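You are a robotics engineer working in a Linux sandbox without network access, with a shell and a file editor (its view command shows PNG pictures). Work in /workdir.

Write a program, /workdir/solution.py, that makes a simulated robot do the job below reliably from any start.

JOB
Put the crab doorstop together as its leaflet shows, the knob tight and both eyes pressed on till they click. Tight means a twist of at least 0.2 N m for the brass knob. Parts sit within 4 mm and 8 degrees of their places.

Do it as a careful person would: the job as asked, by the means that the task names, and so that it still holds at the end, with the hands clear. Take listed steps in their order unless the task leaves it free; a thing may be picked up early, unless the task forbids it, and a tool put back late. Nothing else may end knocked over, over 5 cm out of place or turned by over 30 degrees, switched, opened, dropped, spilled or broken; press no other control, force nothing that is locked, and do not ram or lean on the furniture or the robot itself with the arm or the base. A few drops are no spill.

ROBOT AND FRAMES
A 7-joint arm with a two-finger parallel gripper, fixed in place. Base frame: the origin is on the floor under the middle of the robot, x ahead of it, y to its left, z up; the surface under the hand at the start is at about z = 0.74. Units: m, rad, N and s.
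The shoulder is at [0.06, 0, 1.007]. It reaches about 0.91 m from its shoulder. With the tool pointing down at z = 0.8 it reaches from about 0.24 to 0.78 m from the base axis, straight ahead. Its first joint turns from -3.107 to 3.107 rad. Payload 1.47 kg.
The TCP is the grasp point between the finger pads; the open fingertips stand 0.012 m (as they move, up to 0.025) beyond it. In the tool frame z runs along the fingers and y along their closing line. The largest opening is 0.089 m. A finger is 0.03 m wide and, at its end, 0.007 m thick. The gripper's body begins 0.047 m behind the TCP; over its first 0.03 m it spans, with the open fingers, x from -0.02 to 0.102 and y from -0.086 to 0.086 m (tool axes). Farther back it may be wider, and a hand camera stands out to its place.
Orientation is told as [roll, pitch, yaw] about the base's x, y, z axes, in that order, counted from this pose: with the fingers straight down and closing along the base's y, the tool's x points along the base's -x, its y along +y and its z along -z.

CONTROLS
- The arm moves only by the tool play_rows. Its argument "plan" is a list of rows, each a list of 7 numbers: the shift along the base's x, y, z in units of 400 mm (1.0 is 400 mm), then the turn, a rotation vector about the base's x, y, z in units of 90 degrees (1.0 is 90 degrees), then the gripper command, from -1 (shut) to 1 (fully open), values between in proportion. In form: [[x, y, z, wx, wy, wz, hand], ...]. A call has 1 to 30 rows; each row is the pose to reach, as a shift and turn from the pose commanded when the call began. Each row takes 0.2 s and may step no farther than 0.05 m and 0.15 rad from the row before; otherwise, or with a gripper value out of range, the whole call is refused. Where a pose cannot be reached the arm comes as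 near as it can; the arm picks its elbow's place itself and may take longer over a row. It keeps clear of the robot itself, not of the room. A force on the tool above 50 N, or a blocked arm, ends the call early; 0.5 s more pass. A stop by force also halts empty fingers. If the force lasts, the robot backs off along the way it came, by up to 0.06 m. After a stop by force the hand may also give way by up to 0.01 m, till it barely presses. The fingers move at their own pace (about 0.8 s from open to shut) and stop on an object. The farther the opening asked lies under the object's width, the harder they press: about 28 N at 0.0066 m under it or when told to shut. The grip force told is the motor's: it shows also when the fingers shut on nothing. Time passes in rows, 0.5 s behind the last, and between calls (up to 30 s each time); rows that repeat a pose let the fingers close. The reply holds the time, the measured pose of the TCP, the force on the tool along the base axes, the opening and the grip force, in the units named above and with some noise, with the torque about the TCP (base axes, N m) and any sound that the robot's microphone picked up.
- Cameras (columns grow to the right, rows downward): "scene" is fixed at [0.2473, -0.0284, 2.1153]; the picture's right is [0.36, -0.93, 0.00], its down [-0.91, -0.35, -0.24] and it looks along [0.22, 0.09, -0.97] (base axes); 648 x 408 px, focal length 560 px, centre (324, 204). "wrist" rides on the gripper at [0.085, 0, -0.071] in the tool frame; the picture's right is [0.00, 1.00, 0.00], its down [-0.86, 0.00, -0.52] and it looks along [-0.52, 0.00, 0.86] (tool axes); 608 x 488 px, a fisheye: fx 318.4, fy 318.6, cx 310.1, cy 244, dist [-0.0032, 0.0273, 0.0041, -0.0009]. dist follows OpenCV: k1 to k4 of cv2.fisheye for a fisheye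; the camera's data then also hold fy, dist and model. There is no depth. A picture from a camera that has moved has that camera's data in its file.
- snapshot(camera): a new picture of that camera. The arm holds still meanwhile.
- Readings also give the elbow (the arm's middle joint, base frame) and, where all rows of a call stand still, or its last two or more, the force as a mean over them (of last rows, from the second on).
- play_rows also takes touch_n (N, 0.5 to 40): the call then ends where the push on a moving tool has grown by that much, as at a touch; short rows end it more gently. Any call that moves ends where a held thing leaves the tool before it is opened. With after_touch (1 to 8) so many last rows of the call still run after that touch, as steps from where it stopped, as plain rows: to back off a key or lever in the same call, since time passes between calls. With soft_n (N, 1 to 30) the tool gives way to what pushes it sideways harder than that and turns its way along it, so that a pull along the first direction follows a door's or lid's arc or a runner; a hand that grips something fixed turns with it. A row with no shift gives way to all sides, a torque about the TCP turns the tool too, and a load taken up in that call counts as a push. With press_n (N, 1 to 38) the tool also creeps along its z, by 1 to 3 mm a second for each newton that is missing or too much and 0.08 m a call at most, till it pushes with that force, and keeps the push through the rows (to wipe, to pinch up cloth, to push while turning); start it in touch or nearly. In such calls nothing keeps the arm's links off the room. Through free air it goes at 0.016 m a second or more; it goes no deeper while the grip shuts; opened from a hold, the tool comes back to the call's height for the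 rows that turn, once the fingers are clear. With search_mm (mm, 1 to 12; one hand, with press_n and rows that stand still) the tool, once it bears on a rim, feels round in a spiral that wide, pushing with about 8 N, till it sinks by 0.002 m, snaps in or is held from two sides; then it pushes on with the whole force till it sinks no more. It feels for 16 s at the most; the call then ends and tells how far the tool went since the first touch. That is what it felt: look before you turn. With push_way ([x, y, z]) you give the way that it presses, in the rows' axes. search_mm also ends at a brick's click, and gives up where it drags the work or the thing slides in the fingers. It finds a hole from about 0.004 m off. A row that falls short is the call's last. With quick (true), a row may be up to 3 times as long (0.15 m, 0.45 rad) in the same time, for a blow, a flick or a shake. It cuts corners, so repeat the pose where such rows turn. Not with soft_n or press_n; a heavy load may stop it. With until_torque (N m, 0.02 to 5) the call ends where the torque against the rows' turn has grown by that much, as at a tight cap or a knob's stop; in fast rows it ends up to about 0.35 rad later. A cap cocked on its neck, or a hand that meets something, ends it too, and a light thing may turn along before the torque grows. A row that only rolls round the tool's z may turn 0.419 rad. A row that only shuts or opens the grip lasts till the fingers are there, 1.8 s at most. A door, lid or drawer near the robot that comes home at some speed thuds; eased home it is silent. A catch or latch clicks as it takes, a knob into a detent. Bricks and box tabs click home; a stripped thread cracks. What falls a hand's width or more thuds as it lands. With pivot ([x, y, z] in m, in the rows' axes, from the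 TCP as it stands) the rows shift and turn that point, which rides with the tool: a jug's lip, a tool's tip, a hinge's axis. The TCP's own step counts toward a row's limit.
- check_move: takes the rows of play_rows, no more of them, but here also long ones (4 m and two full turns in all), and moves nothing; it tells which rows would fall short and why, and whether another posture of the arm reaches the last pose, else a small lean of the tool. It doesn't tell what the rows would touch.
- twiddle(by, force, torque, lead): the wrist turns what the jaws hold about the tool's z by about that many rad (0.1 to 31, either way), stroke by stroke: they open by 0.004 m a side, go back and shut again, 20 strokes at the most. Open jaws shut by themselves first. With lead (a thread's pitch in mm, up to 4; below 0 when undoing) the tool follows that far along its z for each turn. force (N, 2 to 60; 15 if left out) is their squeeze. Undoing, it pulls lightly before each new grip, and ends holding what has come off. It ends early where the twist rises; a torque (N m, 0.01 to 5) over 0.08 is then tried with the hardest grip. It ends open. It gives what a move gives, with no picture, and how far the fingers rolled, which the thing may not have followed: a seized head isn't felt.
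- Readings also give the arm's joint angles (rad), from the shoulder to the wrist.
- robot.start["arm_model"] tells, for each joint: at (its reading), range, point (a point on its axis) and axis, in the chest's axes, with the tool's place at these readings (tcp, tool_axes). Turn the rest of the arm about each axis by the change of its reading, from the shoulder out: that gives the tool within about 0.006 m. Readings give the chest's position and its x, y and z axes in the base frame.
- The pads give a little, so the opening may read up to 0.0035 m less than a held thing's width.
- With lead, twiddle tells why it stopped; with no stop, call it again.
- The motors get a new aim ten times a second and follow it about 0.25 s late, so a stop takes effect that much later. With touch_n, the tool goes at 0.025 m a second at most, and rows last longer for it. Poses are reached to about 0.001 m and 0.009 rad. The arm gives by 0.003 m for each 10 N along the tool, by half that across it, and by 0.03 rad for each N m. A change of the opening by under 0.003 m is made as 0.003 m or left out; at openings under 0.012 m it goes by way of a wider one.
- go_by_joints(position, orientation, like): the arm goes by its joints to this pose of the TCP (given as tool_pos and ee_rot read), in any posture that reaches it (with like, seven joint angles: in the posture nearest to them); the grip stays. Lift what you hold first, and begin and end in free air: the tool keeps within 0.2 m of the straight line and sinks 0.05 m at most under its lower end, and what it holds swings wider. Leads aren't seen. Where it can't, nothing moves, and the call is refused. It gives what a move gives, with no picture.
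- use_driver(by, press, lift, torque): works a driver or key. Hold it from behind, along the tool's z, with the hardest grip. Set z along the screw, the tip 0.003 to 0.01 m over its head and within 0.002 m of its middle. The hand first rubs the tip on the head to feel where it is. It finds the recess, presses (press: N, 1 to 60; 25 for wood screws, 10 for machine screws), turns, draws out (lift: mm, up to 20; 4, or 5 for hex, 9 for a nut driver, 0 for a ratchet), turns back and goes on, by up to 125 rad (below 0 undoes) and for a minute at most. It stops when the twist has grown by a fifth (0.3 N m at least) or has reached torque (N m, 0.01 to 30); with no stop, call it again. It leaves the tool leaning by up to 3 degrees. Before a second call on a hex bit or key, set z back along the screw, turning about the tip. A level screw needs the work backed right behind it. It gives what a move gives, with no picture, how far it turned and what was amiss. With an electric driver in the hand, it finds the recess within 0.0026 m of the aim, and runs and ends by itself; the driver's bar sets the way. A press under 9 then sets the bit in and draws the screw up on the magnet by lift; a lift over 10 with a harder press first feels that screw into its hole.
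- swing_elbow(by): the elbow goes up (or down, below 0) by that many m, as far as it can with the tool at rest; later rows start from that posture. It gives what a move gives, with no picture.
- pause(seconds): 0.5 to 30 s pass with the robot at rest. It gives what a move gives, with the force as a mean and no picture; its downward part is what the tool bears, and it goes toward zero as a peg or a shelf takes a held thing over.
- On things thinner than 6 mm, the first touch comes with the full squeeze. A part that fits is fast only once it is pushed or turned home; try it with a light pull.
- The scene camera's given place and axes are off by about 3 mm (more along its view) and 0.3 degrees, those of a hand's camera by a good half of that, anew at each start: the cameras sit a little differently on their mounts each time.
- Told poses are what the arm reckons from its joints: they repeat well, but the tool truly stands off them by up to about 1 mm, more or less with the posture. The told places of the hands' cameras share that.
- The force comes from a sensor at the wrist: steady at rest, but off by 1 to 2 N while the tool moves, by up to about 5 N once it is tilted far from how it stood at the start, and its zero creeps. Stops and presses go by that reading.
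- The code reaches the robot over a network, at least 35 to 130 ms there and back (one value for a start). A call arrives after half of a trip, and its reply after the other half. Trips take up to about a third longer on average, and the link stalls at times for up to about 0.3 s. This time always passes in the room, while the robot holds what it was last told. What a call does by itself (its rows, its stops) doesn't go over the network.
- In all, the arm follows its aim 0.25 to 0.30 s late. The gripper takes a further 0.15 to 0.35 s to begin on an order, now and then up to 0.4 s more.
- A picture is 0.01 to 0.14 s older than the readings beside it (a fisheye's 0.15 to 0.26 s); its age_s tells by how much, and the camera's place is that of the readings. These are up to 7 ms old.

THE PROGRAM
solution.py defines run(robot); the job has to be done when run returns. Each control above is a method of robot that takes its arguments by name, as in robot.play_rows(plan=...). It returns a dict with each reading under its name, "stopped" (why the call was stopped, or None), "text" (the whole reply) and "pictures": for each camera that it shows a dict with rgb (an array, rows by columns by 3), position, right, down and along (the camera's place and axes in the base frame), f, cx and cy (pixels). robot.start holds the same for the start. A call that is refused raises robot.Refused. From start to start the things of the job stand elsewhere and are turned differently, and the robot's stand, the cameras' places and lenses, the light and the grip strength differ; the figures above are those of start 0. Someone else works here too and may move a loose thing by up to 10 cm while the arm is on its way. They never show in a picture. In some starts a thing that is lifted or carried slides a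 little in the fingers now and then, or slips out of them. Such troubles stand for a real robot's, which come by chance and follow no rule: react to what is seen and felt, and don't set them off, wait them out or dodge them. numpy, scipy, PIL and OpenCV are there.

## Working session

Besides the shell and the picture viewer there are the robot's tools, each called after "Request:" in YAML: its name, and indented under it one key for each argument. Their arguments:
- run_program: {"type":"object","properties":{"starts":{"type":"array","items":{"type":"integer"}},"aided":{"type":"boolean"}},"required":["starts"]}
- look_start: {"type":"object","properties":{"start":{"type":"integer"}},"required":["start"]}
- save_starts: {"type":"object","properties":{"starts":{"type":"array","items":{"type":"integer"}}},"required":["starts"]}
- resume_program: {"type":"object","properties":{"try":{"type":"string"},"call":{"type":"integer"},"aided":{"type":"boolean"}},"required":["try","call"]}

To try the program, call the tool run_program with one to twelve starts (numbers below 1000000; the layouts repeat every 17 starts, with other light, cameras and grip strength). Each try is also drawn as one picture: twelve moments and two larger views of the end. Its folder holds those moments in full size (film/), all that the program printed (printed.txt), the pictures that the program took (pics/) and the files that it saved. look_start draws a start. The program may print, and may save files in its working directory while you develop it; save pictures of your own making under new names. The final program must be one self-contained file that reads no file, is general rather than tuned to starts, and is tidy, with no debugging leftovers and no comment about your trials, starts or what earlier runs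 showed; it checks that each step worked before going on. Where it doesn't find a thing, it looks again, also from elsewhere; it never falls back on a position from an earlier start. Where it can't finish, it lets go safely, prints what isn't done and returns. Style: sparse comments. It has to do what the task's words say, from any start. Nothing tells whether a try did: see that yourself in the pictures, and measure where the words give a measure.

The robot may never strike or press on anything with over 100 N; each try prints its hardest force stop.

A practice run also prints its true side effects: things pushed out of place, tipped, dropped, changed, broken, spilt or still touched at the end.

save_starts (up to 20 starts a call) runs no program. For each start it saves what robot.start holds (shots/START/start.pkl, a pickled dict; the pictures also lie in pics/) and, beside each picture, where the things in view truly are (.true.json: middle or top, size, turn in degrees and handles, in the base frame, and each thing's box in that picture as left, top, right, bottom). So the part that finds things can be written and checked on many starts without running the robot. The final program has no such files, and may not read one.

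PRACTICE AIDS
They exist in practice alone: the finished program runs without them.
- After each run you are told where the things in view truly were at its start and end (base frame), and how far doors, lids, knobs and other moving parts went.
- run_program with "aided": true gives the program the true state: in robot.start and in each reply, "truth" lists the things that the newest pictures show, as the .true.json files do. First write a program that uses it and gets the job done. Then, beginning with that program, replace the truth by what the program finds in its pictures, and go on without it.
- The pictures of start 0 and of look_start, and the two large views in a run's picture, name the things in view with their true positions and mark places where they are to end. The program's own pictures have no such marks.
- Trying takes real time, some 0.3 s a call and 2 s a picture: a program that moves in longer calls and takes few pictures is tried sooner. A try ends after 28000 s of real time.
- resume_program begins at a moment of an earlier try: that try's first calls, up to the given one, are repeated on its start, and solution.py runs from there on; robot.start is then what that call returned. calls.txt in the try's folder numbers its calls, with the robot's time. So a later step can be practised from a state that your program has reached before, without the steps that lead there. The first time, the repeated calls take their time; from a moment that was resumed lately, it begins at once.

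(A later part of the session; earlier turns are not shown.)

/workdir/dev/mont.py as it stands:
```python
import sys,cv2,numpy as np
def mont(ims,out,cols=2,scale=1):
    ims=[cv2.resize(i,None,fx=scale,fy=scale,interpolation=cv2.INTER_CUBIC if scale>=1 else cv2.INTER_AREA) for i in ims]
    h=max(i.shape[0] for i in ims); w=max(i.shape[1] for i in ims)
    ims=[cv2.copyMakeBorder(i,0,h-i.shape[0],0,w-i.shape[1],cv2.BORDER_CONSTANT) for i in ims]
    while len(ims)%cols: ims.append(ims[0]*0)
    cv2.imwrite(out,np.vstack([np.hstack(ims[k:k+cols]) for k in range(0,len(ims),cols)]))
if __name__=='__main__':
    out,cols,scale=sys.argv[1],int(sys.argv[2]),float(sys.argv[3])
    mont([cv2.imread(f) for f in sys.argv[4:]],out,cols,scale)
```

Request:
run_program:
  starts: [312,313,314,315,316,317,318,319,320,321,322,323]

```text
start 312: the program ran to its end; ended at 745 s after 419 calls; force stops 0; side effects: none; picture: runs/047_start312/film.png
truly, at the start (base frame, m): walking leg middle [0.602, 0.314, 0.775], turned 159.0 degrees; swimming paddle middle [0.591, 0.281, 0.769], turned 159.0 degrees; walking leg middle [0.577, 0.249, 0.775], turned 159.0 degrees; pincer middle [0.556, 0.22, 0.778], turned 159.0 degrees; walking leg middle [0.552, 0.183, 0.775], turned 159.0 degrees; walking leg middle [0.611, -0.179, 0.775], turned 179.0 degrees; pincer middle [0.6, -0.214, 0.778], turned 179.0 degrees; walking leg middle [0.609, -0.249, 0.775], turned 179.0 degrees; walking leg middle [0.608, -0.284, 0.775], turned 179.0 degrees; swimming paddle middle [0.609, -0.319, 0.769], turned 179.0 degrees; carapace middle [0.742, 0.35, 0.752], turned -92.0 degrees; brass knob middle [0.707, -0.172, 0.751], turned -85.0 degrees; crab eye middle [0.683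, -0.124, 0.752], turned -102.0 degrees; crab eye middle [0.71, -0.289, 0.752], turned -72.0 degrees; green pane middle [0.575, 0.49, 0.795], turned 0.0 degrees; peg board middle [0.567, 0.253, 0.755], turned -111.0 degrees
truly, at the end (base frame, m): walking leg middle [0.763, 0.131, 0.769], turned 62.0 degrees; swimming paddle middle [0.792, -0.011, 0.763], turned -30.0 degrees; walking leg middle [0.723, 0.145, 0.769], turned 88.0 degrees; pincer middle [0.638, 0.096, 0.772], turned 152.0 degrees; walking leg middle [0.68, 0.134, 0.769], turned 115.0 degrees; walking leg middle [0.681, -0.054, 0.769], turned -115.0 degrees; pincer middle [0.638, -0.017, 0.772], turned -151.0 degrees; walking leg middle [0.722, -0.066, 0.769], turned -88.0 degrees; walking leg middle [0.763, -0.051, 0.769], turned -62.0 degrees; swimming paddle middle [0.792, 0.091, 0.763], turned 30.0 degrees; carapace middle [0.72, 0.04, 0.782], turned -90.0 degrees; brass knob middle [0.72, 0.04, 0.806], turned -106.0 degrees; crab eye middle [0.678, 0.023, 0.796], turned -103.0 degrees; crab eye middle [0.678, 0.057, 0.796], turned -73.0 degrees; peg board middle [0.567, 0.252, 0.755], turned -111.0 degrees; green pane middle [0.575, 0.49, 0.795], turned 0.0 degrees
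The crab doorstop is together.

start 313: the program ran to its end; ended at 761 s after 414 calls; force stops 0; side effects: none; picture: runs/047_start313/film.png
truly, at the start (base frame, m): walking leg middle [0.536, 0.26, 0.775], turned 144.0 degrees; swimming paddle middle [0.517, 0.231, 0.769], turned 144.0 degrees; walking leg middle [0.495, 0.203, 0.775], turned 144.0 degrees; pincer middle [0.467, 0.18, 0.778], turned 144.0 degrees; walking leg middle [0.454, 0.146, 0.775], turned 144.0 degrees; walking leg middle [0.575, -0.131, 0.775], turned 154.0 degrees; pincer middle [0.552, -0.159, 0.778], turned 154.0 degrees; walking leg middle [0.545, -0.194, 0.775], turned 154.0 degrees; walking leg middle [0.53, -0.226, 0.775], turned 154.0 degrees; swimming paddle middle [0.516, -0.258, 0.769], turned 154.0 degrees; carapace middle [0.772, 0.285, 0.752], turned -92.0 degrees; brass knob middle [0.782, -0.201, 0.751], turned -53.0 degrees; crab eye middle [0.817, -0.277, 0.752], turned -119.0 degrees; crab eye middle [0.655, -0.228, 0.752], turned -97.0 degrees; peg board middle [0.535, -0.19, 0.755], turned -116.0 degrees
truly, at the end (base frame, m): walking leg middle [0.681, 0.134, 0.769], turned 115.0 degrees; swimming paddle middle [0.792, -0.011, 0.763], turned -30.0 degrees; walking leg middle [0.763, 0.131, 0.769], turned 62.0 degrees; pincer middle [0.638, 0.096, 0.772], turned 152.0 degrees; walking leg middle [0.723, 0.146, 0.769], turned 88.0 degrees; walking leg middle [0.681, -0.054, 0.769], turned -114.0 degrees; pincer middle [0.638, -0.017, 0.772], turned -152.0 degrees; walking leg middle [0.723, -0.065, 0.769], turned -88.0 degrees; walking leg middle [0.763, -0.051, 0.769], turned -62.0 degrees; swimming paddle middle [0.792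, 0.091, 0.763], turned 30.0 degrees; carapace middle [0.721, 0.039, 0.782], turned -90.0 degrees; brass knob middle [0.72, 0.04, 0.806], turned -84.0 degrees; crab eye middle [0.678, 0.056, 0.796], turned -119.0 degrees; crab eye middle [0.678, 0.022, 0.796], turned -99.0 degrees; peg board middle [0.486, 0.209, 0.755], turned -126.0 degrees; green pane middle [0.575, 0.49, 0.795], turned 0.0 degrees
The crab doorstop is together.

start 314: the program ran to its end; ended at 769 s after 438 calls; force stops 0; side effects: none; picture: runs/047_start314/film.png
truly, at the start (base frame, m): walking leg middle [0.594, 0.403, 0.775], turned -176.0 degrees; swimming paddle middle [0.598, 0.368, 0.769], turned -176.0 degrees; walking leg middle [0.598, 0.333, 0.775], turned -176.0 degrees; pincer middle [0.591, 0.298, 0.778], turned -176.0 degrees; walking leg middle [0.603, 0.263, 0.775], turned -176.0 degrees; walking leg middle [0.601, -0.1, 0.775], turned -168.0 degrees; pincer middle [0.599, -0.136, 0.778], turned -168.0 degrees; walking leg middle [0.616, -0.168, 0.775], turned -168.0 degrees; walking leg middle [0.623, -0.203, 0.775], turned -168.0 degrees; swimming paddle middle [0.631, -0.237, 0.769], turned -168.0 degrees; carapace middle [0.754, 0.282, 0.752], turned -99.0 degrees; brass knob middle [0.787, -0.17, 0.751], turned -63.0 degrees; crab eye middle [0.714, -0.215, 0.752], turned -87.0 degrees; crab eye middle [0.716, -0.273, 0.752], turned -103.0 degrees; peg board middle [0.605, -0.171, 0.755], turned -78.0 degrees; crab belly middle [0.72, 0.04, 0.775], turned -90.0 degrees
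truly, at the end (base frame, m): walking leg middle [0.774, 0.122, 0.769], turned 62.0 degrees; swimming paddle middle [0.803, 0.082, 0.763], turned 30.0 degrees; walking leg middle [0.734, 0.137, 0.769], turned 87.0 degrees; pincer middle [0.649, 0.088, 0.772], turned 152.0 degrees; walking leg middle [0.693, 0.125, 0.769], turned 115.0 degrees; walking leg middle [0.691, -0.062, 0.769], turned -115.0 degrees; pincer middle [0.649, -0.025, 0.772], turned -152.0 degrees; walking leg middle [0.733, -0.074, 0.769], turned -88.0 degrees; walking leg middle [0.773, -0.06, 0.769], turned -63.0 degrees; swimming paddle middle [0.803, -0.021, 0.763], turned -30.0 degrees; carapace middle [0.732, 0.032, 0.782], turned -90.0 degrees; brass knob middle [0.731, 0.031, 0.806], turned -94.0 degrees; crab eye middle [0.689, 0.015, 0.796], turned -87.0 degrees; crab eye middle [0.689, 0.049, 0.796], turned -102.0 degrees; peg board middle [0.588, 0.333, 0.755], turned -86.0 degrees; green pane middle [0.575, 0.49, 0.795], turned 0.0 degrees
The crab doorstop is together.

start 315: the program ran to its end; ended at 955 s after 605 calls; force stops 0; side effects: none; picture: runs/047_start315/film.png
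truly, at the start (base frame, m): walking leg middle [0.494, 0.248, 0.775], turned -150.0 degrees; swimming paddle middle [0.513, 0.218, 0.769], turned -150.0 degrees; walking leg middle [0.529, 0.187, 0.775], turned -150.0 degrees; pincer middle [0.538, 0.152, 0.778], turned -150.0 degrees; walking leg middle [0.563, 0.127, 0.775], turned -150.0 degrees; walking leg middle [0.495, -0.067, 0.775], turned -159.0 degrees; pincer middle [0.499, -0.103, 0.778], turned -159.0 degrees; walking leg middle [0.52, -0.133, 0.775], turned -159.0 degrees; walking leg middle [0.533, -0.165, 0.775], turned -159.0 degrees; swimming paddle middle [0.547, -0.197, 0.769], turned -159.0 degrees; carapace middle [0.719, 0.276, 0.752], turned -107.0 degrees; brass knob middle [0.753, -0.136, 0.751], turned -78.0 degrees; crab eye middle [0.793, -0.199, 0.752], turned -66.0 degrees; crab eye middle [0.676, -0.321, 0.752], turned -104.0 degrees; peg board middle [0.511, -0.136, 0.755], turned -69.0 degrees; peg board middle [0.52, 0.182, 0.755], turned -60.0 degrees
truly, at the end (base frame, m): walking leg middle [0.756, 0.126, 0.769], turned 63.0 degrees; swimming paddle middle [0.785, 0.087, 0.763], turned 31.0 degrees; walking leg middle [0.715, 0.14, 0.769], turned 89.0 degrees; pincer middle [0.631, 0.09, 0.772], turned 153.0 degrees; walking leg middle [0.674, 0.128, 0.769], turned 116.0 degrees; walking leg middle [0.676, -0.06, 0.769], turned -115.0 degrees; pincer middle [0.632, -0.023, 0.772], turned -151.0 degrees; walking leg middle [0.718, -0.071, 0.769], turned -88.0 degrees; walking leg middle [0.759, -0.056, 0.769], turned -61.0 degrees; swimming paddle middle [0.787, -0.016, 0.763], turned -30.0 degrees; carapace middle [0.715, 0.034, 0.782], turned -89.0 degrees; brass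 knob middle [0.714, 0.035, 0.806], turned -100.0 degrees; crab eye middle [0.672, 0.05, 0.796], turned -66.0 degrees; crab eye middle [0.673, 0.016, 0.796], turned -103.0 degrees; peg board middle [0.52, 0.182, 0.755], turned -60.0 degrees; green pane middle [0.575, 0.49, 0.795], turned 0.0 degrees
The crab doorstop is together.

start 316: the program ran to its end; ended at 838 s after 496 calls; force stops 0; side effects: none; picture: runs/047_start316/film.png
truly, at the start (base frame, m): walking leg middle [0.538, 0.272, 0.775], turned 173.0 degrees; swimming paddle middle [0.535, 0.237, 0.769], turned 173.0 degrees; walking leg middle [0.529, 0.202, 0.775], turned 173.0 degrees; pincer middle [0.515, 0.169, 0.778], turned 173.0 degrees; walking leg middle [0.52, 0.133, 0.775], turned 173.0 degrees; walking leg middle [0.585, -0.126, 0.775], turned 177.0 degrees; pincer middle [0.574, -0.161, 0.778], turned 177.0 degrees; walking leg middle [0.582, -0.196, 0.775], turned 177.0 degrees; walking leg middle [0.58, -0.231, 0.775], turned 177.0 degrees; swimming paddle middle [0.579, -0.266, 0.769], turned 177.0 degrees; carapace middle [0.68, 0.289, 0.752], turned -94.0 degrees; brass knob middle [0.696, -0.156, 0.751], turned -77.0 degrees; crab eye middle [0.794, -0.225, 0.752], turned -62.0 degrees; crab eye middle [0.708, -0.263, 0.752], turned -107.0 degrees; peg board middle [0.518, 0.204, 0.755], turned -97.0 degrees; green pane middle [0.575, 0.49, 0.795], turned 0.0 degrees
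truly, at the end (base frame, m): walking leg middle [0.754, 0.129, 0.769], turned 62.0 degrees; swimming paddle middle [0.783, 0.089, 0.763], turned 30.0 degrees; walking leg middle [0.714, 0.144, 0.769], turned 88.0 degrees; pincer middle [0.629, 0.095, 0.772], turned 152.0 degrees; walking leg middle [0.672, 0.133, 0.769], turned 114.0 degrees; walking leg middle [0.672, -0.055, 0.769], turned -115.0 degrees; pincer middle [0.629, -0.019, 0.772], turned -151.0 degrees; walking leg middle [0.713, -0.067, 0.769], turned -88.0 degrees; walking leg middle [0.754, -0.053, 0.769], turned -62.0 degrees; swimming paddle middle [0.783, -0.013, 0.763], turned -30.0 degrees; carapace middle [0.712, 0.038, 0.782], turned -90.0 degrees; brass knob middle [0.711, 0.038, 0.806], turned -97.0 degrees; crab eye middle [0.669, 0.055, 0.796], turned -166.0 degrees; crab eye middle [0.669, 0.021, 0.796], turned -106.0 degrees; peg board middle [0.518, 0.204, 0.755], turned -97.0 degrees; green pane middle [0.575, 0.49, 0.795], turned 0.0 degrees
The crab doorstop is together.

start 317: the program ran to its end; ended at 760 s after 423 calls; force stops 0; side effects: none; picture: runs/047_start317/film.png
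truly, at the start (base frame, m): walking leg middle [0.473, 0.267, 0.775], turned -155.0 degrees; swimming paddle middle [0.489, 0.236, 0.769], turned -155.0 degrees; walking leg middle [0.503, 0.204, 0.775], turned -155.0 degrees; pincer middle [0.509, 0.168, 0.778], turned -155.0 degrees; walking leg middle [0.532, 0.14, 0.775], turned -155.0 degrees; walking leg middle [0.538, -0.066, 0.775], turned 158.0 degrees; pincer middle [0.516, -0.095, 0.778], turned 158.0 degrees; walking leg middle [0.512, -0.131, 0.775], turned 158.0 degrees; walking leg middle [0.498, -0.163, 0.775], turned 158.0 degrees; swimming paddle middle [0.486, -0.196, 0.769], turned 158.0 degrees; carapace middle [0.764, 0.343, 0.752], turned -89.0 degrees; brass knob middle [0.696, -0.085, 0.751], turned -102.0 degrees; crab eye middle [0.655, -0.292, 0.752], turned -85.0 degrees; crab eye middle [0.708, -0.183, 0.752], turned -80.0 degrees; peg board middle [0.493, 0.199, 0.755], turned -65.0 degrees; peg board middle [0.502, -0.127, 0.755], turned -112.0 degrees
truly, at the end (base frame, m): walking leg middle [0.748, 0.131, 0.769], turned 62.0 degrees; swimming paddle middle [0.777, 0.091, 0.763], turned 30.0 degrees; walking leg middle [0.708, 0.146, 0.769], turned 88.0 degrees; pincer middle [0.623, 0.097, 0.772], turned 152.0 degrees; walking leg middle [0.666, 0.134, 0.769], turned 115.0 degrees; walking leg middle [0.666, -0.054, 0.769], turned -115.0 degrees; pincer middle [0.623, -0.017, 0.772], turned -152.0 degrees; walking leg middle [0.708, -0.065, 0.769], turned -88.0 degrees; walking leg middle [0.748, -0.051, 0.769], turned -62.0 degrees; swimming paddle middle [0.777, -0.012, 0.763], turned -30.0 degrees; carapace middle [0.706, 0.04, 0.782], turned -90.0 degrees; brass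 knob middle [0.705, 0.04, 0.806], turned -126.0 degrees; crab eye middle [0.664, 0.057, 0.796], turned -85.0 degrees; crab eye middle [0.664, 0.023, 0.796], turned -78.0 degrees; peg board middle [0.493, 0.199, 0.755], turned -65.0 degrees; green pane middle [0.575, 0.49, 0.795], turned 0.0 degrees
The crab doorstop is together.

start 318: the program ran to its end; ended at 691 s after 388 calls; force stops 0; side effects: none; picture: runs/047_start318/film.png
truly, at the start (base frame, m): walking leg middle [0.487, 0.319, 0.775], turned 176.0 degrees; swimming paddle middle [0.486, 0.284, 0.769], turned 176.0 degrees; walking leg middle [0.482, 0.249, 0.775], turned 176.0 degrees; pincer middle [0.47, 0.215, 0.778], turned 176.0 degrees; walking leg middle [0.477, 0.179, 0.775], turned 176.0 degrees; walking leg middle [0.618, -0.151, 0.775], turned -175.0 degrees; pincer middle [0.611, -0.187, 0.778], turned -175.0 degrees; walking leg middle [0.623, -0.221, 0.775], turned -175.0 degrees; walking leg middle [0.626, -0.256, 0.775], turned -175.0 degrees; swimming paddle middle [0.631, -0.29, 0.769], turned -175.0 degrees; carapace middle [0.639, 0.28, 0.752], turned -92.0 degrees; brass knob middle [0.725, -0.199, 0.751], turned -86.0 degrees; crab eye middle [0.762, -0.27, 0.752], turned -67.0 degrees; crab eye middle [0.72, -0.308, 0.752], turned -60.0 degrees; peg board middle [0.613, -0.222, 0.755], turned -85.0 degrees; peg board middle [0.471, 0.25, 0.755], turned -94.0 degrees
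truly, at the end (base frame, m): walking leg middle [0.763, 0.131, 0.769], turned 62.0 degrees; swimming paddle middle [0.792, 0.091, 0.763], turned 30.0 degrees; walking leg middle [0.723, 0.145, 0.769], turned 88.0 degrees; pincer middle [0.638, 0.096, 0.772], turned 152.0 degrees; walking leg middle [0.681, 0.134, 0.769], turned 115.0 degrees; walking leg middle [0.68, -0.054, 0.769], turned -115.0 degrees; pincer middle [0.638, -0.017, 0.772], turned -152.0 degrees; walking leg middle [0.722, -0.066, 0.769], turned -88.0 degrees; walking leg middle [0.763, -0.052, 0.769], turned -62.0 degrees; swimming paddle middle [0.792, -0.012, 0.763], turned -30.0 degrees; carapace middle [0.72, 0.04, 0.782], turned -90.0 degrees; brass knob middle [0.72, 0.04, 0.806], turned -105.0 degrees; crab eye middle [0.677, 0.057, 0.796], turned -68.0 degrees; crab eye middle [0.677, 0.023, 0.796], turned -58.0 degrees; peg board middle [0.471, 0.25, 0.755], turned -94.0 degrees; green pane middle [0.575, 0.49, 0.795], turned 0.0 degrees
The crab doorstop is together.

start 319: the program ran to its end; ended at 910 s after 548 calls; force stops 0; side effects: none; picture: runs/047_start319/film.png
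truly, at the start (base frame, m): walking leg middle [0.514, 0.398, 0.775], turned -159.0 degrees; swimming paddle middle [0.528, 0.365, 0.769], turned -159.0 degrees; walking leg middle [0.539, 0.332, 0.775], turned -159.0 degrees; pincer middle [0.543, 0.296, 0.778], turned -159.0 degrees; walking leg middle [0.564, 0.267, 0.775], turned -159.0 degrees; walking leg middle [0.538, -0.106, 0.775], turned 161.0 degrees; pincer middle [0.517, -0.136, 0.778], turned 161.0 degrees; walking leg middle [0.515, -0.172, 0.775], turned 161.0 degrees; walking leg middle [0.503, -0.205, 0.775], turned 161.0 degrees; swimming paddle middle [0.493, -0.239, 0.769], turned 161.0 degrees; carapace middle [0.723, 0.291, 0.752], turned -95.0 degrees; brass knob middle [0.644, -0.141, 0.751], turned -55.0 degrees; crab eye middle [0.807, -0.241, 0.752], turned -90.0 degrees; crab eye middle [0.793, -0.302, 0.752], turned -127.0 degrees; peg board middle [0.529, 0.328, 0.755], turned -69.0 degrees; green pane middle [0.575, 0.49, 0.795], turned 0.0 degrees
truly, at the end (base frame, m): walking leg middle [0.746, 0.119, 0.769], turned 63.0 degrees; swimming paddle middle [0.776, 0.08, 0.763], turned 31.0 degrees; walking leg middle [0.705, 0.133, 0.769], turned 89.0 degrees; pincer middle [0.621, 0.082, 0.772], turned 153.0 degrees; walking leg middle [0.664, 0.12, 0.769], turned 116.0 degrees; walking leg middle [0.668, -0.067, 0.769], turned -114.0 degrees; pincer middle [0.624, -0.031, 0.772], turned -151.0 degrees; walking leg middle [0.709, -0.078, 0.769], turned -87.0 degrees; walking leg middle [0.75, -0.063, 0.769], turned -61.0 degrees; swimming paddle middle [0.778, -0.023, 0.763], turned -29.0 degrees; carapace middle [0.705, 0.028, 0.782], turned -88.0 degrees; brass knob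 middle [0.705, 0.027, 0.806], turned -108.0 degrees; crab eye middle [0.663, 0.01, 0.796], turned -88.0 degrees; crab eye middle [0.662, 0.044, 0.796], turned -135.0 degrees; peg board middle [0.529, 0.328, 0.755], turned -69.0 degrees; green pane middle [0.575, 0.49, 0.795], turned 0.0 degrees
The crab doorstop is together.

start 320: the program ran to its end; ended at 716 s after 405 calls; force stops 0; side effects: none; picture: runs/047_start320/film.png
truly, at the start (base frame, m): walking leg middle [0.559, 0.383, 0.775], turned -154.0 degrees; swimming paddle middle [0.576, 0.352, 0.769], turned -154.0 degrees; walking leg middle [0.59, 0.32, 0.775], turned -154.0 degrees; pincer middle [0.597, 0.284, 0.778], turned -154.0 degrees; walking leg middle [0.62, 0.257, 0.775], turned -154.0 degrees; walking leg middle [0.578, -0.133, 0.775], turned 174.0 degrees; pincer middle [0.565, -0.167, 0.778], turned 174.0 degrees; walking leg middle [0.571, -0.203, 0.775], turned 174.0 degrees; walking leg middle [0.567, -0.237, 0.775], turned 174.0 degrees; swimming paddle middle [0.565, -0.272, 0.769], turned 174.0 degrees; carapace middle [0.753, 0.294, 0.752], turned -88.0 degrees; brass knob middle [0.684, -0.111, 0.751], turned -98.0 degrees; crab eye middle [0.758, -0.216, 0.752], turned -67.0 degrees; crab eye middle [0.808, -0.228, 0.752], turned -124.0 degrees; peg board middle [0.58, 0.315, 0.755], turned -64.0 degrees
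truly, at the end (base frame, m): walking leg middle [0.763, 0.13, 0.769], turned 62.0 degrees; swimming paddle middle [0.792, 0.091, 0.763], turned 30.0 degrees; walking leg middle [0.723, 0.145, 0.769], turned 88.0 degrees; pincer middle [0.638, 0.097, 0.772], turned 152.0 degrees; walking leg middle [0.682, 0.134, 0.769], turned 114.0 degrees; walking leg middle [0.681, -0.054, 0.769], turned -115.0 degrees; pincer middle [0.638, -0.017, 0.772], turned -152.0 degrees; walking leg middle [0.722, -0.066, 0.769], turned -88.0 degrees; walking leg middle [0.763, -0.052, 0.769], turned -62.0 degrees; swimming paddle middle [0.792, -0.012, 0.763], turned -30.0 degrees; carapace middle [0.721, 0.039, 0.782], turned -90.0 degrees; brass knob middle [0.72, 0.04, 0.806], turned -121.0 degrees; crab eye middle [0.678, 0.022, 0.796], turned -67.0 degrees; crab eye middle [0.678, 0.056, 0.796], turned -125.0 degrees; peg board middle [0.58, 0.315, 0.755], turned -64.0 degrees; green pane middle [0.575, 0.49, 0.795], turned 0.0 degrees
The crab doorstop is together.

start 321: the program ran to its end; ended at 730 s after 392 calls; force stops 0; side effects: none; picture: runs/047_start321/film.png
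truly, at the start (base frame, m): walking leg middle [0.609, 0.345, 0.775], turned 178.0 degrees; swimming paddle middle [0.609, 0.31, 0.769], turned 178.0 degrees; walking leg middle [0.606, 0.275, 0.775], turned 178.0 degrees; pincer middle [0.596, 0.24, 0.778], turned 178.0 degrees; walking leg middle [0.604, 0.205, 0.775], turned 178.0 degrees; walking leg middle [0.631, -0.152, 0.775], turned 149.0 degrees; pincer middle [0.605, -0.178, 0.778], turned 149.0 degrees; walking leg middle [0.595, -0.213, 0.775], turned 149.0 degrees; walking leg middle [0.577, -0.243, 0.775], turned 149.0 degrees; swimming paddle middle [0.561, -0.273, 0.769], turned 149.0 degrees; carapace middle [0.745, 0.317, 0.752], turned -87.0 degrees; brass knob middle [0.627, -0.056, 0.751], turned -63.0 degrees; crab eye middle [0.808, -0.231, 0.752], turned -75.0 degrees; crab eye middle [0.768, -0.298, 0.752], turned -60.0 degrees; peg board middle [0.586, -0.207, 0.755], turned -121.0 degrees
truly, at the end (base frame, m): walking leg middle [0.763, 0.131, 0.769], turned 62.0 degrees; swimming paddle middle [0.792, -0.012, 0.763], turned -30.0 degrees; walking leg middle [0.722, 0.145, 0.769], turned 88.0 degrees; pincer middle [0.638, 0.096, 0.772], turned 152.0 degrees; walking leg middle [0.681, 0.134, 0.769], turned 115.0 degrees; walking leg middle [0.681, -0.054, 0.769], turned -115.0 degrees; pincer middle [0.638, -0.017, 0.772], turned -152.0 degrees; walking leg middle [0.722, -0.066, 0.769], turned -88.0 degrees; walking leg middle [0.763, -0.051, 0.769], turned -62.0 degrees; swimming paddle middle [0.792, 0.091, 0.763], turned 30.0 degrees; carapace middle [0.721, 0.04, 0.782], turned -90.0 degrees; brass knob middle [0.72, 0.04, 0.806], turned -22.0 degrees; crab eye middle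 [0.678, 0.056, 0.796], turned -75.0 degrees; crab eye middle [0.678, 0.022, 0.796], turned -58.0 degrees; peg board middle [0.596, 0.275, 0.755], turned -92.0 degrees; green pane middle [0.575, 0.49, 0.795], turned 0.0 degrees
The crab doorstop is together.

start 322: the program ran to its end; ended at 740 s after 402 calls; force stops 0; side effects: none; picture: runs/047_start322/film.png
truly, at the start (base frame, m): walking leg middle [0.493, 0.31, 0.775], turned -175.0 degrees; swimming paddle middle [0.498, 0.275, 0.769], turned -175.0 degrees; walking leg middle [0.499, 0.24, 0.775], turned -175.0 degrees; pincer middle [0.493, 0.205, 0.778], turned -175.0 degrees; walking leg middle [0.506, 0.171, 0.775], turned -175.0 degrees; walking leg middle [0.509, -0.146, 0.775], turned -169.0 degrees; pincer middle [0.506, -0.182, 0.778], turned -169.0 degrees; walking leg middle [0.522, -0.215, 0.775], turned -169.0 degrees; walking leg middle [0.529, -0.249, 0.775], turned -169.0 degrees; swimming paddle middle [0.537, -0.283, 0.769], turned -169.0 degrees; carapace middle [0.669, 0.326, 0.752], turned -76.0 degrees; brass knob middle [0.715, -0.177, 0.751], turned -99.0 degrees; crab eye middle [0.647, -0.268, 0.752], turned -101.0 degrees; crab eye middle [0.796, -0.198, 0.752], turned -75.0 degrees; peg board middle [0.489, 0.239, 0.755], turned -85.0 degrees; green pane middle [0.575, 0.49, 0.795], turned 0.0 degrees
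truly, at the end (base frame, m): walking leg middle [0.747, 0.125, 0.769], turned 63.0 degrees; swimming paddle middle [0.776, 0.086, 0.763], turned 31.0 degrees; walking leg middle [0.706, 0.139, 0.769], turned 89.0 degrees; pincer middle [0.622, 0.088, 0.772], turned 153.0 degrees; walking leg middle [0.664, 0.126, 0.769], turned 116.0 degrees; walking leg middle [0.668, -0.062, 0.769], turned -113.0 degrees; pincer middle [0.624, -0.025, 0.772], turned -151.0 degrees; walking leg middle [0.709, -0.073, 0.769], turned -87.0 degrees; walking leg middle [0.749, -0.057, 0.769], turned -61.0 degrees; swimming paddle middle [0.778, -0.017, 0.763], turned -29.0 degrees; carapace middle [0.706, 0.033, 0.782], turned -89.0 degrees; brass knob middle [0.705, 0.033, 0.806], turned -123.0 degrees; crab eye middle [0.664, 0.015, 0.796], turned -100.0 degrees; crab eye middle [0.663, 0.049, 0.796], turned -75.0 degrees; peg board middle [0.489, 0.24, 0.755], turned -85.0 degrees; green pane middle [0.575, 0.49, 0.795], turned 0.0 degrees
The crab doorstop is together.

start 323: the program ran to its end; ended at 903 s after 505 calls; force stops 0; side effects: none; picture: runs/047_start323/film.png
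truly, at the start (base frame, m): walking leg middle [0.557, 0.413, 0.775], turned -163.0 degrees; swimming paddle middle [0.569, 0.38, 0.769], turned -163.0 degrees; walking leg middle [0.578, 0.346, 0.775], turned -163.0 degrees; pincer middle [0.579, 0.31, 0.778], turned -163.0 degrees; walking leg middle [0.598, 0.279, 0.775], turned -163.0 degrees; walking leg middle [0.569, -0.148, 0.775], turned -155.0 degrees; pincer middle [0.575, -0.183, 0.778], turned -155.0 degrees; walking leg middle [0.598, -0.211, 0.775], turned -155.0 degrees; walking leg middle [0.613, -0.243, 0.775], turned -155.0 degrees; swimming paddle middle [0.629, -0.274, 0.769], turned -155.0 degrees; carapace middle [0.728, 0.292, 0.752], turned -89.0 degrees; brass knob middle [0.732, -0.178, 0.751], turned -108.0 degrees; crab eye middle [0.771, -0.275, 0.752], turned -86.0 degrees; crab eye middle [0.726, -0.299, 0.752], turned -117.0 degrees; peg board middle [0.588, -0.216, 0.755], turned -65.0 degrees
truly, at the end (base frame, m): walking leg middle [0.747, 0.124, 0.769], turned 63.0 degrees; swimming paddle middle [0.776, 0.085, 0.763], turned 30.0 degrees; walking leg middle [0.706, 0.138, 0.769], turned 88.0 degrees; pincer middle [0.622, 0.089, 0.772], turned 153.0 degrees; walking leg middle [0.664, 0.126, 0.769], turned 116.0 degrees; walking leg middle [0.666, -0.061, 0.769], turned -114.0 degrees; pincer middle [0.623, -0.024, 0.772], turned -151.0 degrees; walking leg middle [0.708, -0.073, 0.769], turned -87.0 degrees; walking leg middle [0.748, -0.058, 0.769], turned -61.0 degrees; swimming paddle middle [0.777, -0.018, 0.763], turned -29.0 degrees; carapace middle [0.705, 0.034, 0.782], turned -90.0 degrees; brass knob middle [0.704, 0.033, 0.806], turned -131.0 degrees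; crab eye middle [0.662, 0.05, 0.796], turned -163.0 degrees; crab eye middle [0.662, 0.016, 0.796], turned -116.0 degrees; peg board middle [0.568, 0.343, 0.755], turned -73.0 degrees; green pane middle [0.575, 0.49, 0.795], turned 0.0 degrees
The crab doorstop is together.
```

```bash
cd /workdir && md5sum solution.py dev/solution_047.py && ls runs | grep '^047' && for d in runs/047_start*; do echo "== $d"; cat $d/printed.txt | head -20; wc -l $d/calls.txt; done
```

```text
5268f15d1c203fea84c3030a39a61da2  solution.py
5268f15d1c203fea84c3030a39a61da2  dev/solution_047.py
047_start312
047_start313
047_start314
047_start315
047_start316
047_start317
047_start318
047_start319
047_start320
047_start321
047_start322
047_start323
== runs/047_start312
The crab doorstop is together.
419 runs/047_start312/calls.txt
== runs/047_start313
The crab doorstop is together.
414 runs/047_start313/calls.txt
== runs/047_start314
The crab doorstop is together.
438 runs/047_start314/calls.txt
== runs/047_start315
The crab doorstop is together.
605 runs/047_start315/calls.txt
== runs/047_start316
The crab doorstop is together.
496 runs/047_start316/calls.txt
== runs/047_start317
The crab doorstop is together.
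423 runs/047_start317/calls.txt
== runs/047_start318
The crab doorstop is together.
388 runs/047_start318/calls.txt
== runs/047_start319
The crab doorstop is together.
548 runs/047_start319/calls.txt
== runs/047_start320
The crab doorstop is together.
405 runs/047_start320/calls.txt
== runs/047_start321
The crab doorstop is together.
392 runs/047_start321/calls.txt
== runs/047_start322
The crab doorstop is together.
402 runs/047_start322/calls.txt
== runs/047_start323
The crab doorstop is together.
505 runs/047_start323/calls.txt
```

```bash
cd /workdir && head -60 runs/047_start315/calls.txt | cut -c1-200; ls runs/047_start315; cat dev/snaps.py
```

```text
1 3.5 s go_by_joints
2 4.6 s pause
3 5.6 s play_rows
4 5.7 s check_move
5 8.3 s play_rows
6 9.7 s pause
7 9.7 s snapshot
8 9.9 s check_move
9 12.6 s play_rows
10 13.9 s pause
11 14.0 s snapshot
12 14.1 s check_move
13 15.9 s play_rows
14 17.3 s pause
15 17.3 s snapshot
16 18.9 s check_move
17 23.4 s play_rows
18 24.8 s pause
19 24.8 s snapshot
20 25.0 s check_move
21 29.0 s play_rows
22 30.3 s pause
23 30.4 s snapshot
24 30.5 s check_move
25 34.4 s play_rows
26 35.7 s pause
27 35.8 s snapshot
28 41.1 s check_move
29 45.1 s play_rows
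30 46.5 s pause
31 46.5 s snapshot
32 47.7 s play_rows
33 48.7 s play_rows
34 51.2 s play_rows
35 53.6 s play_rows
36 55.2 s play_rows
37 56.1 s play_rows
38 57.7 s play_rows
39 58.9 s play_rows
40 60.3 s pause
41 60.3 s snapshot
42 60.6 s check_move
43 61.9 s play_rows
44 63.2 s pause
45 63.3 s snapshot
46 64.4 s play_rows
47 65.4 s play_rows
48 66.5 s play_rows
49 68.9 s play_rows
50 70.3 s play_rows
51 71.8 s play_rows
52 72.6 s play_rows
53 74.2 s play_rows
54 75.4 s play_rows
55 76.8 s pause
56 76.8 s snapshot
57 77.1 s check_move
58 78.3 s play_rows
59 79.7 s pause
60 79.7 s snapshot
calls.txt
film
film.png
pics
printed.txt
solution.py
import sys,glob,cv2
sys.path.insert(0,'/workdir/dev')
from mont import mont
run=sys.argv[1]; a,b=int(sys.argv[2]),int(sys.argv[3]); scale=float(sys.argv[4]) if len(sys.argv)>4 else 0.5
calls=[int(l.split()[0]) for l in open(f'/workdir/runs/{run}/calls.txt') if 'snapshot' in l and l.split()[0].isdigit()]
pics=sorted(glob.glob(f'/workdir/runs/{run}/pics/*_wrist.png'),key=lambda p:int(p.split('/')[-1].split('_')[0]))[1:]
print(len(calls),len(pics))
ims=[]
for c,p in zip(calls,pics):
    if a<=c<=b:
        im=cv2.imread(p); im=cv2.convertScaleAbs(im,alpha=1.5); cv2.putText(im,str(c),(8,40),0,1.3,(255,255,255),3); ims.append(im); print(c,p.split('/')[-1],end='; ')
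mont(ims,'/workdir/v/m.png',int(sys.argv[5]) if len(sys.argv)>5 else 5,scale)
```

```bash
cd /workdir && python - <<'E'
import glob
for d in sorted(glob.glob('runs/047_start*')):
    L=[l.split() for l in open(d+'/calls.txt') if l.split() and l.split()[0].isdigit()]
    names=[l[3] for l in L]
    w=[(int(L[i][0]),L[i][1]) for i in range(len(L)-1) if names[i]=='pause' and names[i+1]!='snapshot']
    tw=[int(L[i][0]) for i in range(len(L)) if names[i]=='twiddle']
    gj=[int(L[i][0]) for i in range(len(L)) if names[i]=='go_by_joints']
    print(d[-3:],len(L),L[-1][1],'pauses',w,'twiddle',tw,'joints',gj)
E
grep -n "pause(" solution.py
```

```text
312 419 745.4 pauses [(2, '4.5'), (276, '391.0'), (405, '731.4')] twiddle [336, 337, 338] joints [1, 293]
313 414 760.8 pauses [(2, '4.5'), (255, '372.7'), (400, '745.2')] twiddle [333, 334, 335] joints [1, 272]
314 438 769.0 pauses [(2, '4.8'), (282, '393.9'), (424, '753.8')] twiddle [358, 359, 360] joints [1, 299]
315 605 954.6 pauses [(2, '4.6'), (205, '241.7'), (465, '595.6'), (591, '939.5')] twiddle [521, 522, 523] joints [1, 222]
316 496 838.2 pauses [(2, '4.6'), (266, '363.8'), (366, '658.3'), (479, '818.4')] twiddle [324, 325, 326] joints [1, 283, 419, 488]
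317 423 760.1 pauses [(2, '4.6'), (289, '416.3'), (409, '744.9')] twiddle [343, 344, 345] joints [1]
318 388 690.6 pauses [(2, '4.6'), (252, '347.5'), (374, '676.6')] twiddle [310, 311, 312] joints [1, 269]
319 548 909.8 pauses [(2, '4.5'), (277, '375.4'), (408, '557.6'), (534, '895.6')] twiddle [468, 469, 470] joints [1, 331, 362]
320 405 715.9 pauses [(2, '4.5'), (249, '348.1'), (391, '701.6')] twiddle [326, 327, 328] joints [1]
321 392 730.4 pauses [(2, '5.0'), (251, '369.8'), (378, '715.3')] twiddle [311, 312, 313] joints [1, 268]
322 402 740.4 pauses [(2, '4.8'), (266, '383.7'), (388, '725.3')] twiddle [326, 327, 328] joints [1, 283]
323 505 902.7 pauses [(2, '4.7'), (267, '393.1'), (374, '704.3'), (491, '886.0')] twiddle [325, 326, 327] joints [1, 284, 392]
940:        self.note(self.robot.pause(seconds=seconds), True)
```

```bash
cd /workdir && python dev/snaps.py 047_start315 170 260 0.42 6 && cp v/m.png v/m315.png; echo; sed -n 195,225p runs/047_start315/calls.txt
```

```text
83 83
174 204_wrist.png; 178 208_wrist.png; 189 220_wrist.png; 193 224_wrist.png; 204 237_wrist.png; 211 244_wrist.png; 215 249_wrist.png; 219 253_wrist.png; 226 260_wrist.png; 237 272_wrist.png; 241 277_wrist.png; 251 288_wrist.png; 259 296_wrist.png; 
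195 229.2 s play_rows
196 230.2 s play_rows
197 232.7 s play_rows
198 234.1 s play_rows
199 235.5 s play_rows
200 236.3 s play_rows
201 237.7 s play_rows
202 239.0 s play_rows
203 240.3 s pause
204 240.5 s snapshot
205 241.7 s pause
206 244.2 s play_rows
207 246.3 s play_rows
208 246.3 s check_move
209 248.4 s play_rows
210 249.8 s pause
211 249.9 s snapshot
212 250.0 s check_move
213 252.6 s play_rows
214 254.0 s pause
215 254.1 s snapshot
216 254.2 s check_move
217 256.1 s play_rows
218 257.5 s pause
219 257.5 s snapshot
220 258.4 s check_move
221 260.6 s play_rows
222 263.3 s go_by_joints
223 263.4 s check_move
224 265.6 s play_rows
225 266.9 s pause
```

View /workdir/v/m315.png

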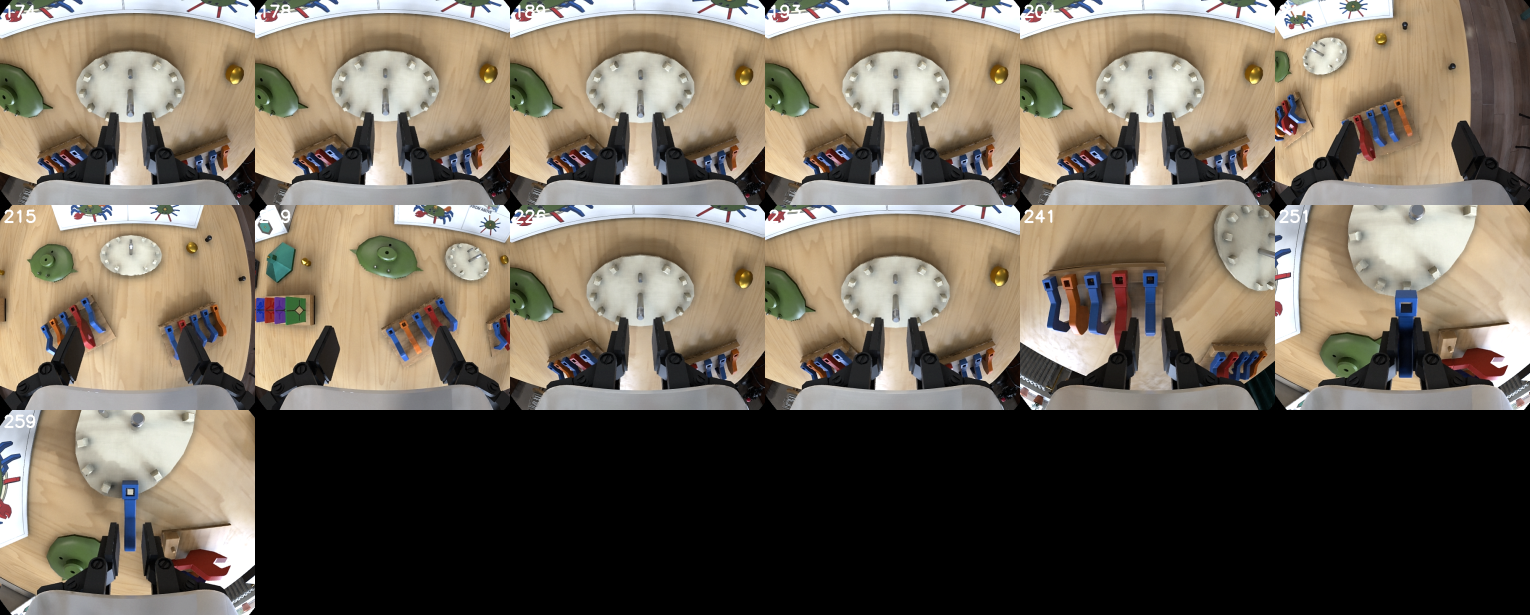

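```bash
cd /workdir && python dev/snaps.py 047_start315 1 175 0.42 6 && cp v/m.png v/m315a.png; echo; grep -n "^def \|^class \|    def " solution.py | sed -n 1,200p
```

```text
83 83
7 008_wrist.png; 11 013_wrist.png; 15 017_wrist.png; 19 023_wrist.png; 23 028_wrist.png; 27 033_wrist.png; 31 039_wrist.png; 41 051_wrist.png; 45 055_wrist.png; 56 069_wrist.png; 60 073_wrist.png; 71 087_wrist.png; 75 091_wrist.png; 86 105_wrist.png; 90 109_wrist.png; 101 122_wrist.png; 105 127_wrist.png; 116 139_wrist.png; 120 144_wrist.png; 129 154_wrist.png; 133 158_wrist.png; 144 171_wrist.png; 148 175_wrist.png; 159 187_wrist.png; 163 192_wrist.png; 174 204_wrist.png; 
23:class Trouble(Exception):
27:class Caught(Trouble):
33:def pose(x=0.0, y=0.0, z=0.0, rx=0.0, ry=0.0, rz=0.0):
37:def poses(steps):
44:def moved(frame, points):
48:def raised(frame, height):
52:def backed(tool, distance):
56:def nudged(frame, centre, steps):
62:def heading(frame):
66:def tilt(frame):
70:def levelled(frame):
74:def apart(a, b):
79:def ring(a, b, z, count=16, at=(0, 0)):
84:def square(half, z):
88:def box(xs, ys, zs):
92:def turned(profile, count=16, at=(0, 0)):
96:def slab(outline, half):
100:class Shape:
103:    def __init__(self, pieces, rims=(), crease=25, floor=-99):
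130:    def hull_edges(hull):
138:    def cut(a, b, face, other_face):
142:    def distance(self, points):
147:    def hides(self, points, eye, margin):
157:class Thing:
158:    def __init__(self, kind, frame, shape=None):
164:    def middle(self):
168:    def cloud(self):
172:    def bottom(self):
175:    def at(self, frame):
178:    def distance(self, points):
182:def clearance(things, others, enough=30.0):
236:def unlike(kind, a, b):
241:def rested(part):
255:def shape_of(kind):
295:def fingertip(gap):
301:def hand_shapes(gap):
315:def hand(tool, gap):
333:def log_colour(rgb):
338:class View:
341:    def __init__(self, picture, gap, wood, mount_error):
371:    def eye(self):
374:    def project(self, points):
380:    def unproject(self, pixels, height):
388:    def within(self, pixels, border=4):
392:    def coloured(self, kind):
396:    def lookup(self, layer, pixels):
400:    def silhouette(self, things, origin=(0, 0), size=None):
408:    def hidden(self, points, things, margin):
421:    def edges(self, thing, others):
434:    def across(self, ends):
441:    def measure(self, ends, reach):
461:    def structure(self):
465:    def shows(self, thing, others):
477:    def crispness(self, thing, others):
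484:    def bore(self, thing):
500:def fit(views, thing, others, place, spread, reaches, guess=None):
512:        def errors(y):
528:def search(view, thing, others, about, spread):
550:def locate(view, thing, others, spread, about=None):
557:    def place(x):
564:def recognise(view, thing, others, spreads, about=None):
577:def match(view, mask, thing, pixel, reach):
594:def spot(view, kind, rest, others):
639:def evidence(view, kind, others):
649:def patches(view, kind, others):
661:def likely_poses(views, layers, kind, near):
663:    def support(places):
666:    def score(frames):
698:def outlined_poses(views, kind, near):
706:def seek(views, kind, near, others):
708:    def overlap(view, layer, thing):
714:    def settle(frame, free):
715:        def place(x):
741:def on_bench(point):
749:class Ground:
754:    def __init__(self, views, things):
762:    def cells(self, points):
765:    def lookup(self, chart, points):
769:    def gaps(self, things):
779:def find_leaflet(views):
803:def racked(part):
807:def find_boards(limbs, views, others):
827:def calibrate(views, belly):
829:    def place(x):
834:    def errors(x):
852:def bearing(frame):
856:def unpack(tool):
864:def pack(state):
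868:def between(start, end, step=45.0):
875:def batches(frames):
880:def wrist(tool):
886:def stretch(tool):
891:def in_reach(tool):
897:def drawn_in(tool):
904:def aloft(tool):
908:class Arm:
909:    def __init__(self, robot):
915:    def note(self, reading, rebase):
926:    def swing(self, tool):
935:    def contorted(self):
939:    def rest(self, seconds):
942:    def plan(self, frames):
947:    def play(self, frames, **options):
958:    def follow(self, frames):
962:    def glide(self, frames):
970:    def move(self, tool, step=45.0):
973:    def steer(self, tool):
983:    def relax(self):
987:    def feel(self, tool, force, step=1.5):
991:    def lift(self, height, limit):
995:    def grip(self, opening):
999:    def press(self, force):
1004:    def grope(self):
1009:    def twist(self, angle, torque):
1023:    def unscrew(self, angle):
1043:class Grip:
1046:    def __init__(self, frame, width, room, awkward):
1049:    def handy(self, frame):
1056:    def clears(self, part):
1062:def top_grip(point, floor, width, room, yaw, lean):
1072:def grips(kind):
1087:def pinches(kind, roll):
1106:def turning_grips(kind, start, end, rolls=(0,)):
1108:    def cost(grip):
1117:def same_pinch(a, b):
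1122:def first(count, items):
1147:def lookout(x, y, z=335.0):
1157:class Bench:
1160:    def __init__(self, robot):
1168:    def things(self, *without):
1172:    def loose(self):
1175:    def fitted(self):
1178:    def open_steps(self):
1181:    def sits(self, part, seat):
1186:    def missing(self, *kinds):
1189:    def lose(self, part):
1194:    def moving(self, tool):
1200:    def route(self, tool):
1212:    def unfold(self):
1217:    def travel(self, tool):
1219:        def arrived():
1229:    def look(self, tool=None):
1241:    def look_round(self, place, height):
1253:    def begin(self):
1276:    def survey(self):
1289:    def strike_off(self, parts, views):
1296:    def still_there(self, part, views):
1304:    def find_crab(self, views):
1319:    def find_parts(self, views):
1340:    def find_laid_out(self, kind, views):
1351:    def find_strays(self, kind, views, searched):
1366:    def anchor(self):
1370:    def put_crab(self, change):
1374:    def track_crab(self, view):
1382:    def check_hold(self):
1386:    def track_held(self, view):
1397:class Job(Bench):
1398:    def __init__(self, robot):
1406:    def in_the_way(self, part, frame, grip):
1415:    def fits(self, part, frame, grip):
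1421:    def trying(self, tool):
1429:    def grasp(self, part, grip):
1449:    def pick(self, part, grip):
1459:    def lift(self, height):
1469:    def release(self, grip):
1473:    def let_go(self):
1478:    def set_down(self, frame):
1493:    def footprint(self, frame):
1498:    def room(self, frame, thing):
1504:    def within_reach(self, frame):
1510:    def best_belly_place(self):
1528:    def free_places(self, part, rest, obstacles):
1543:    def ways_to_lay(self, part):
1558:    def plan_shift(self, part, belly, keep_clear=(), rolls=(0,)):
1560:        def suits(frame, grip, onward):
1578:    def plan_clearing(self, part, belly):
1593:    def plan_escape(self, part):
1595:        def gap(shift, things, enough):
1612:    def shift(self, part, grip, frame):
1622:    def relocate(self, part, belly):
1636:    def slide_crab(self, shift):
1657:    def make_room(self):
1673:    def goal(self, kind, seat, grip):
1682:    def seat_grips(self, part, seats=None):
1688:    def take(self, kind):
1708:    def lower(self, seat, aside):
1710:        def height():
1736:    def tighten(self):
1744:    def press_home(self, eye):
1746:        def clicked():
1763:    def holds_fast(self, part):
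1771:    def confirm(self, part, seat):
1778:    def mount(self, kind, seat):
1794:    def advance(self):
1803:    def withdraw(self):
1818:    def recover(self):
1826:    def assemble(self):
1844:    def leave(self):
1856:def run(robot):
```

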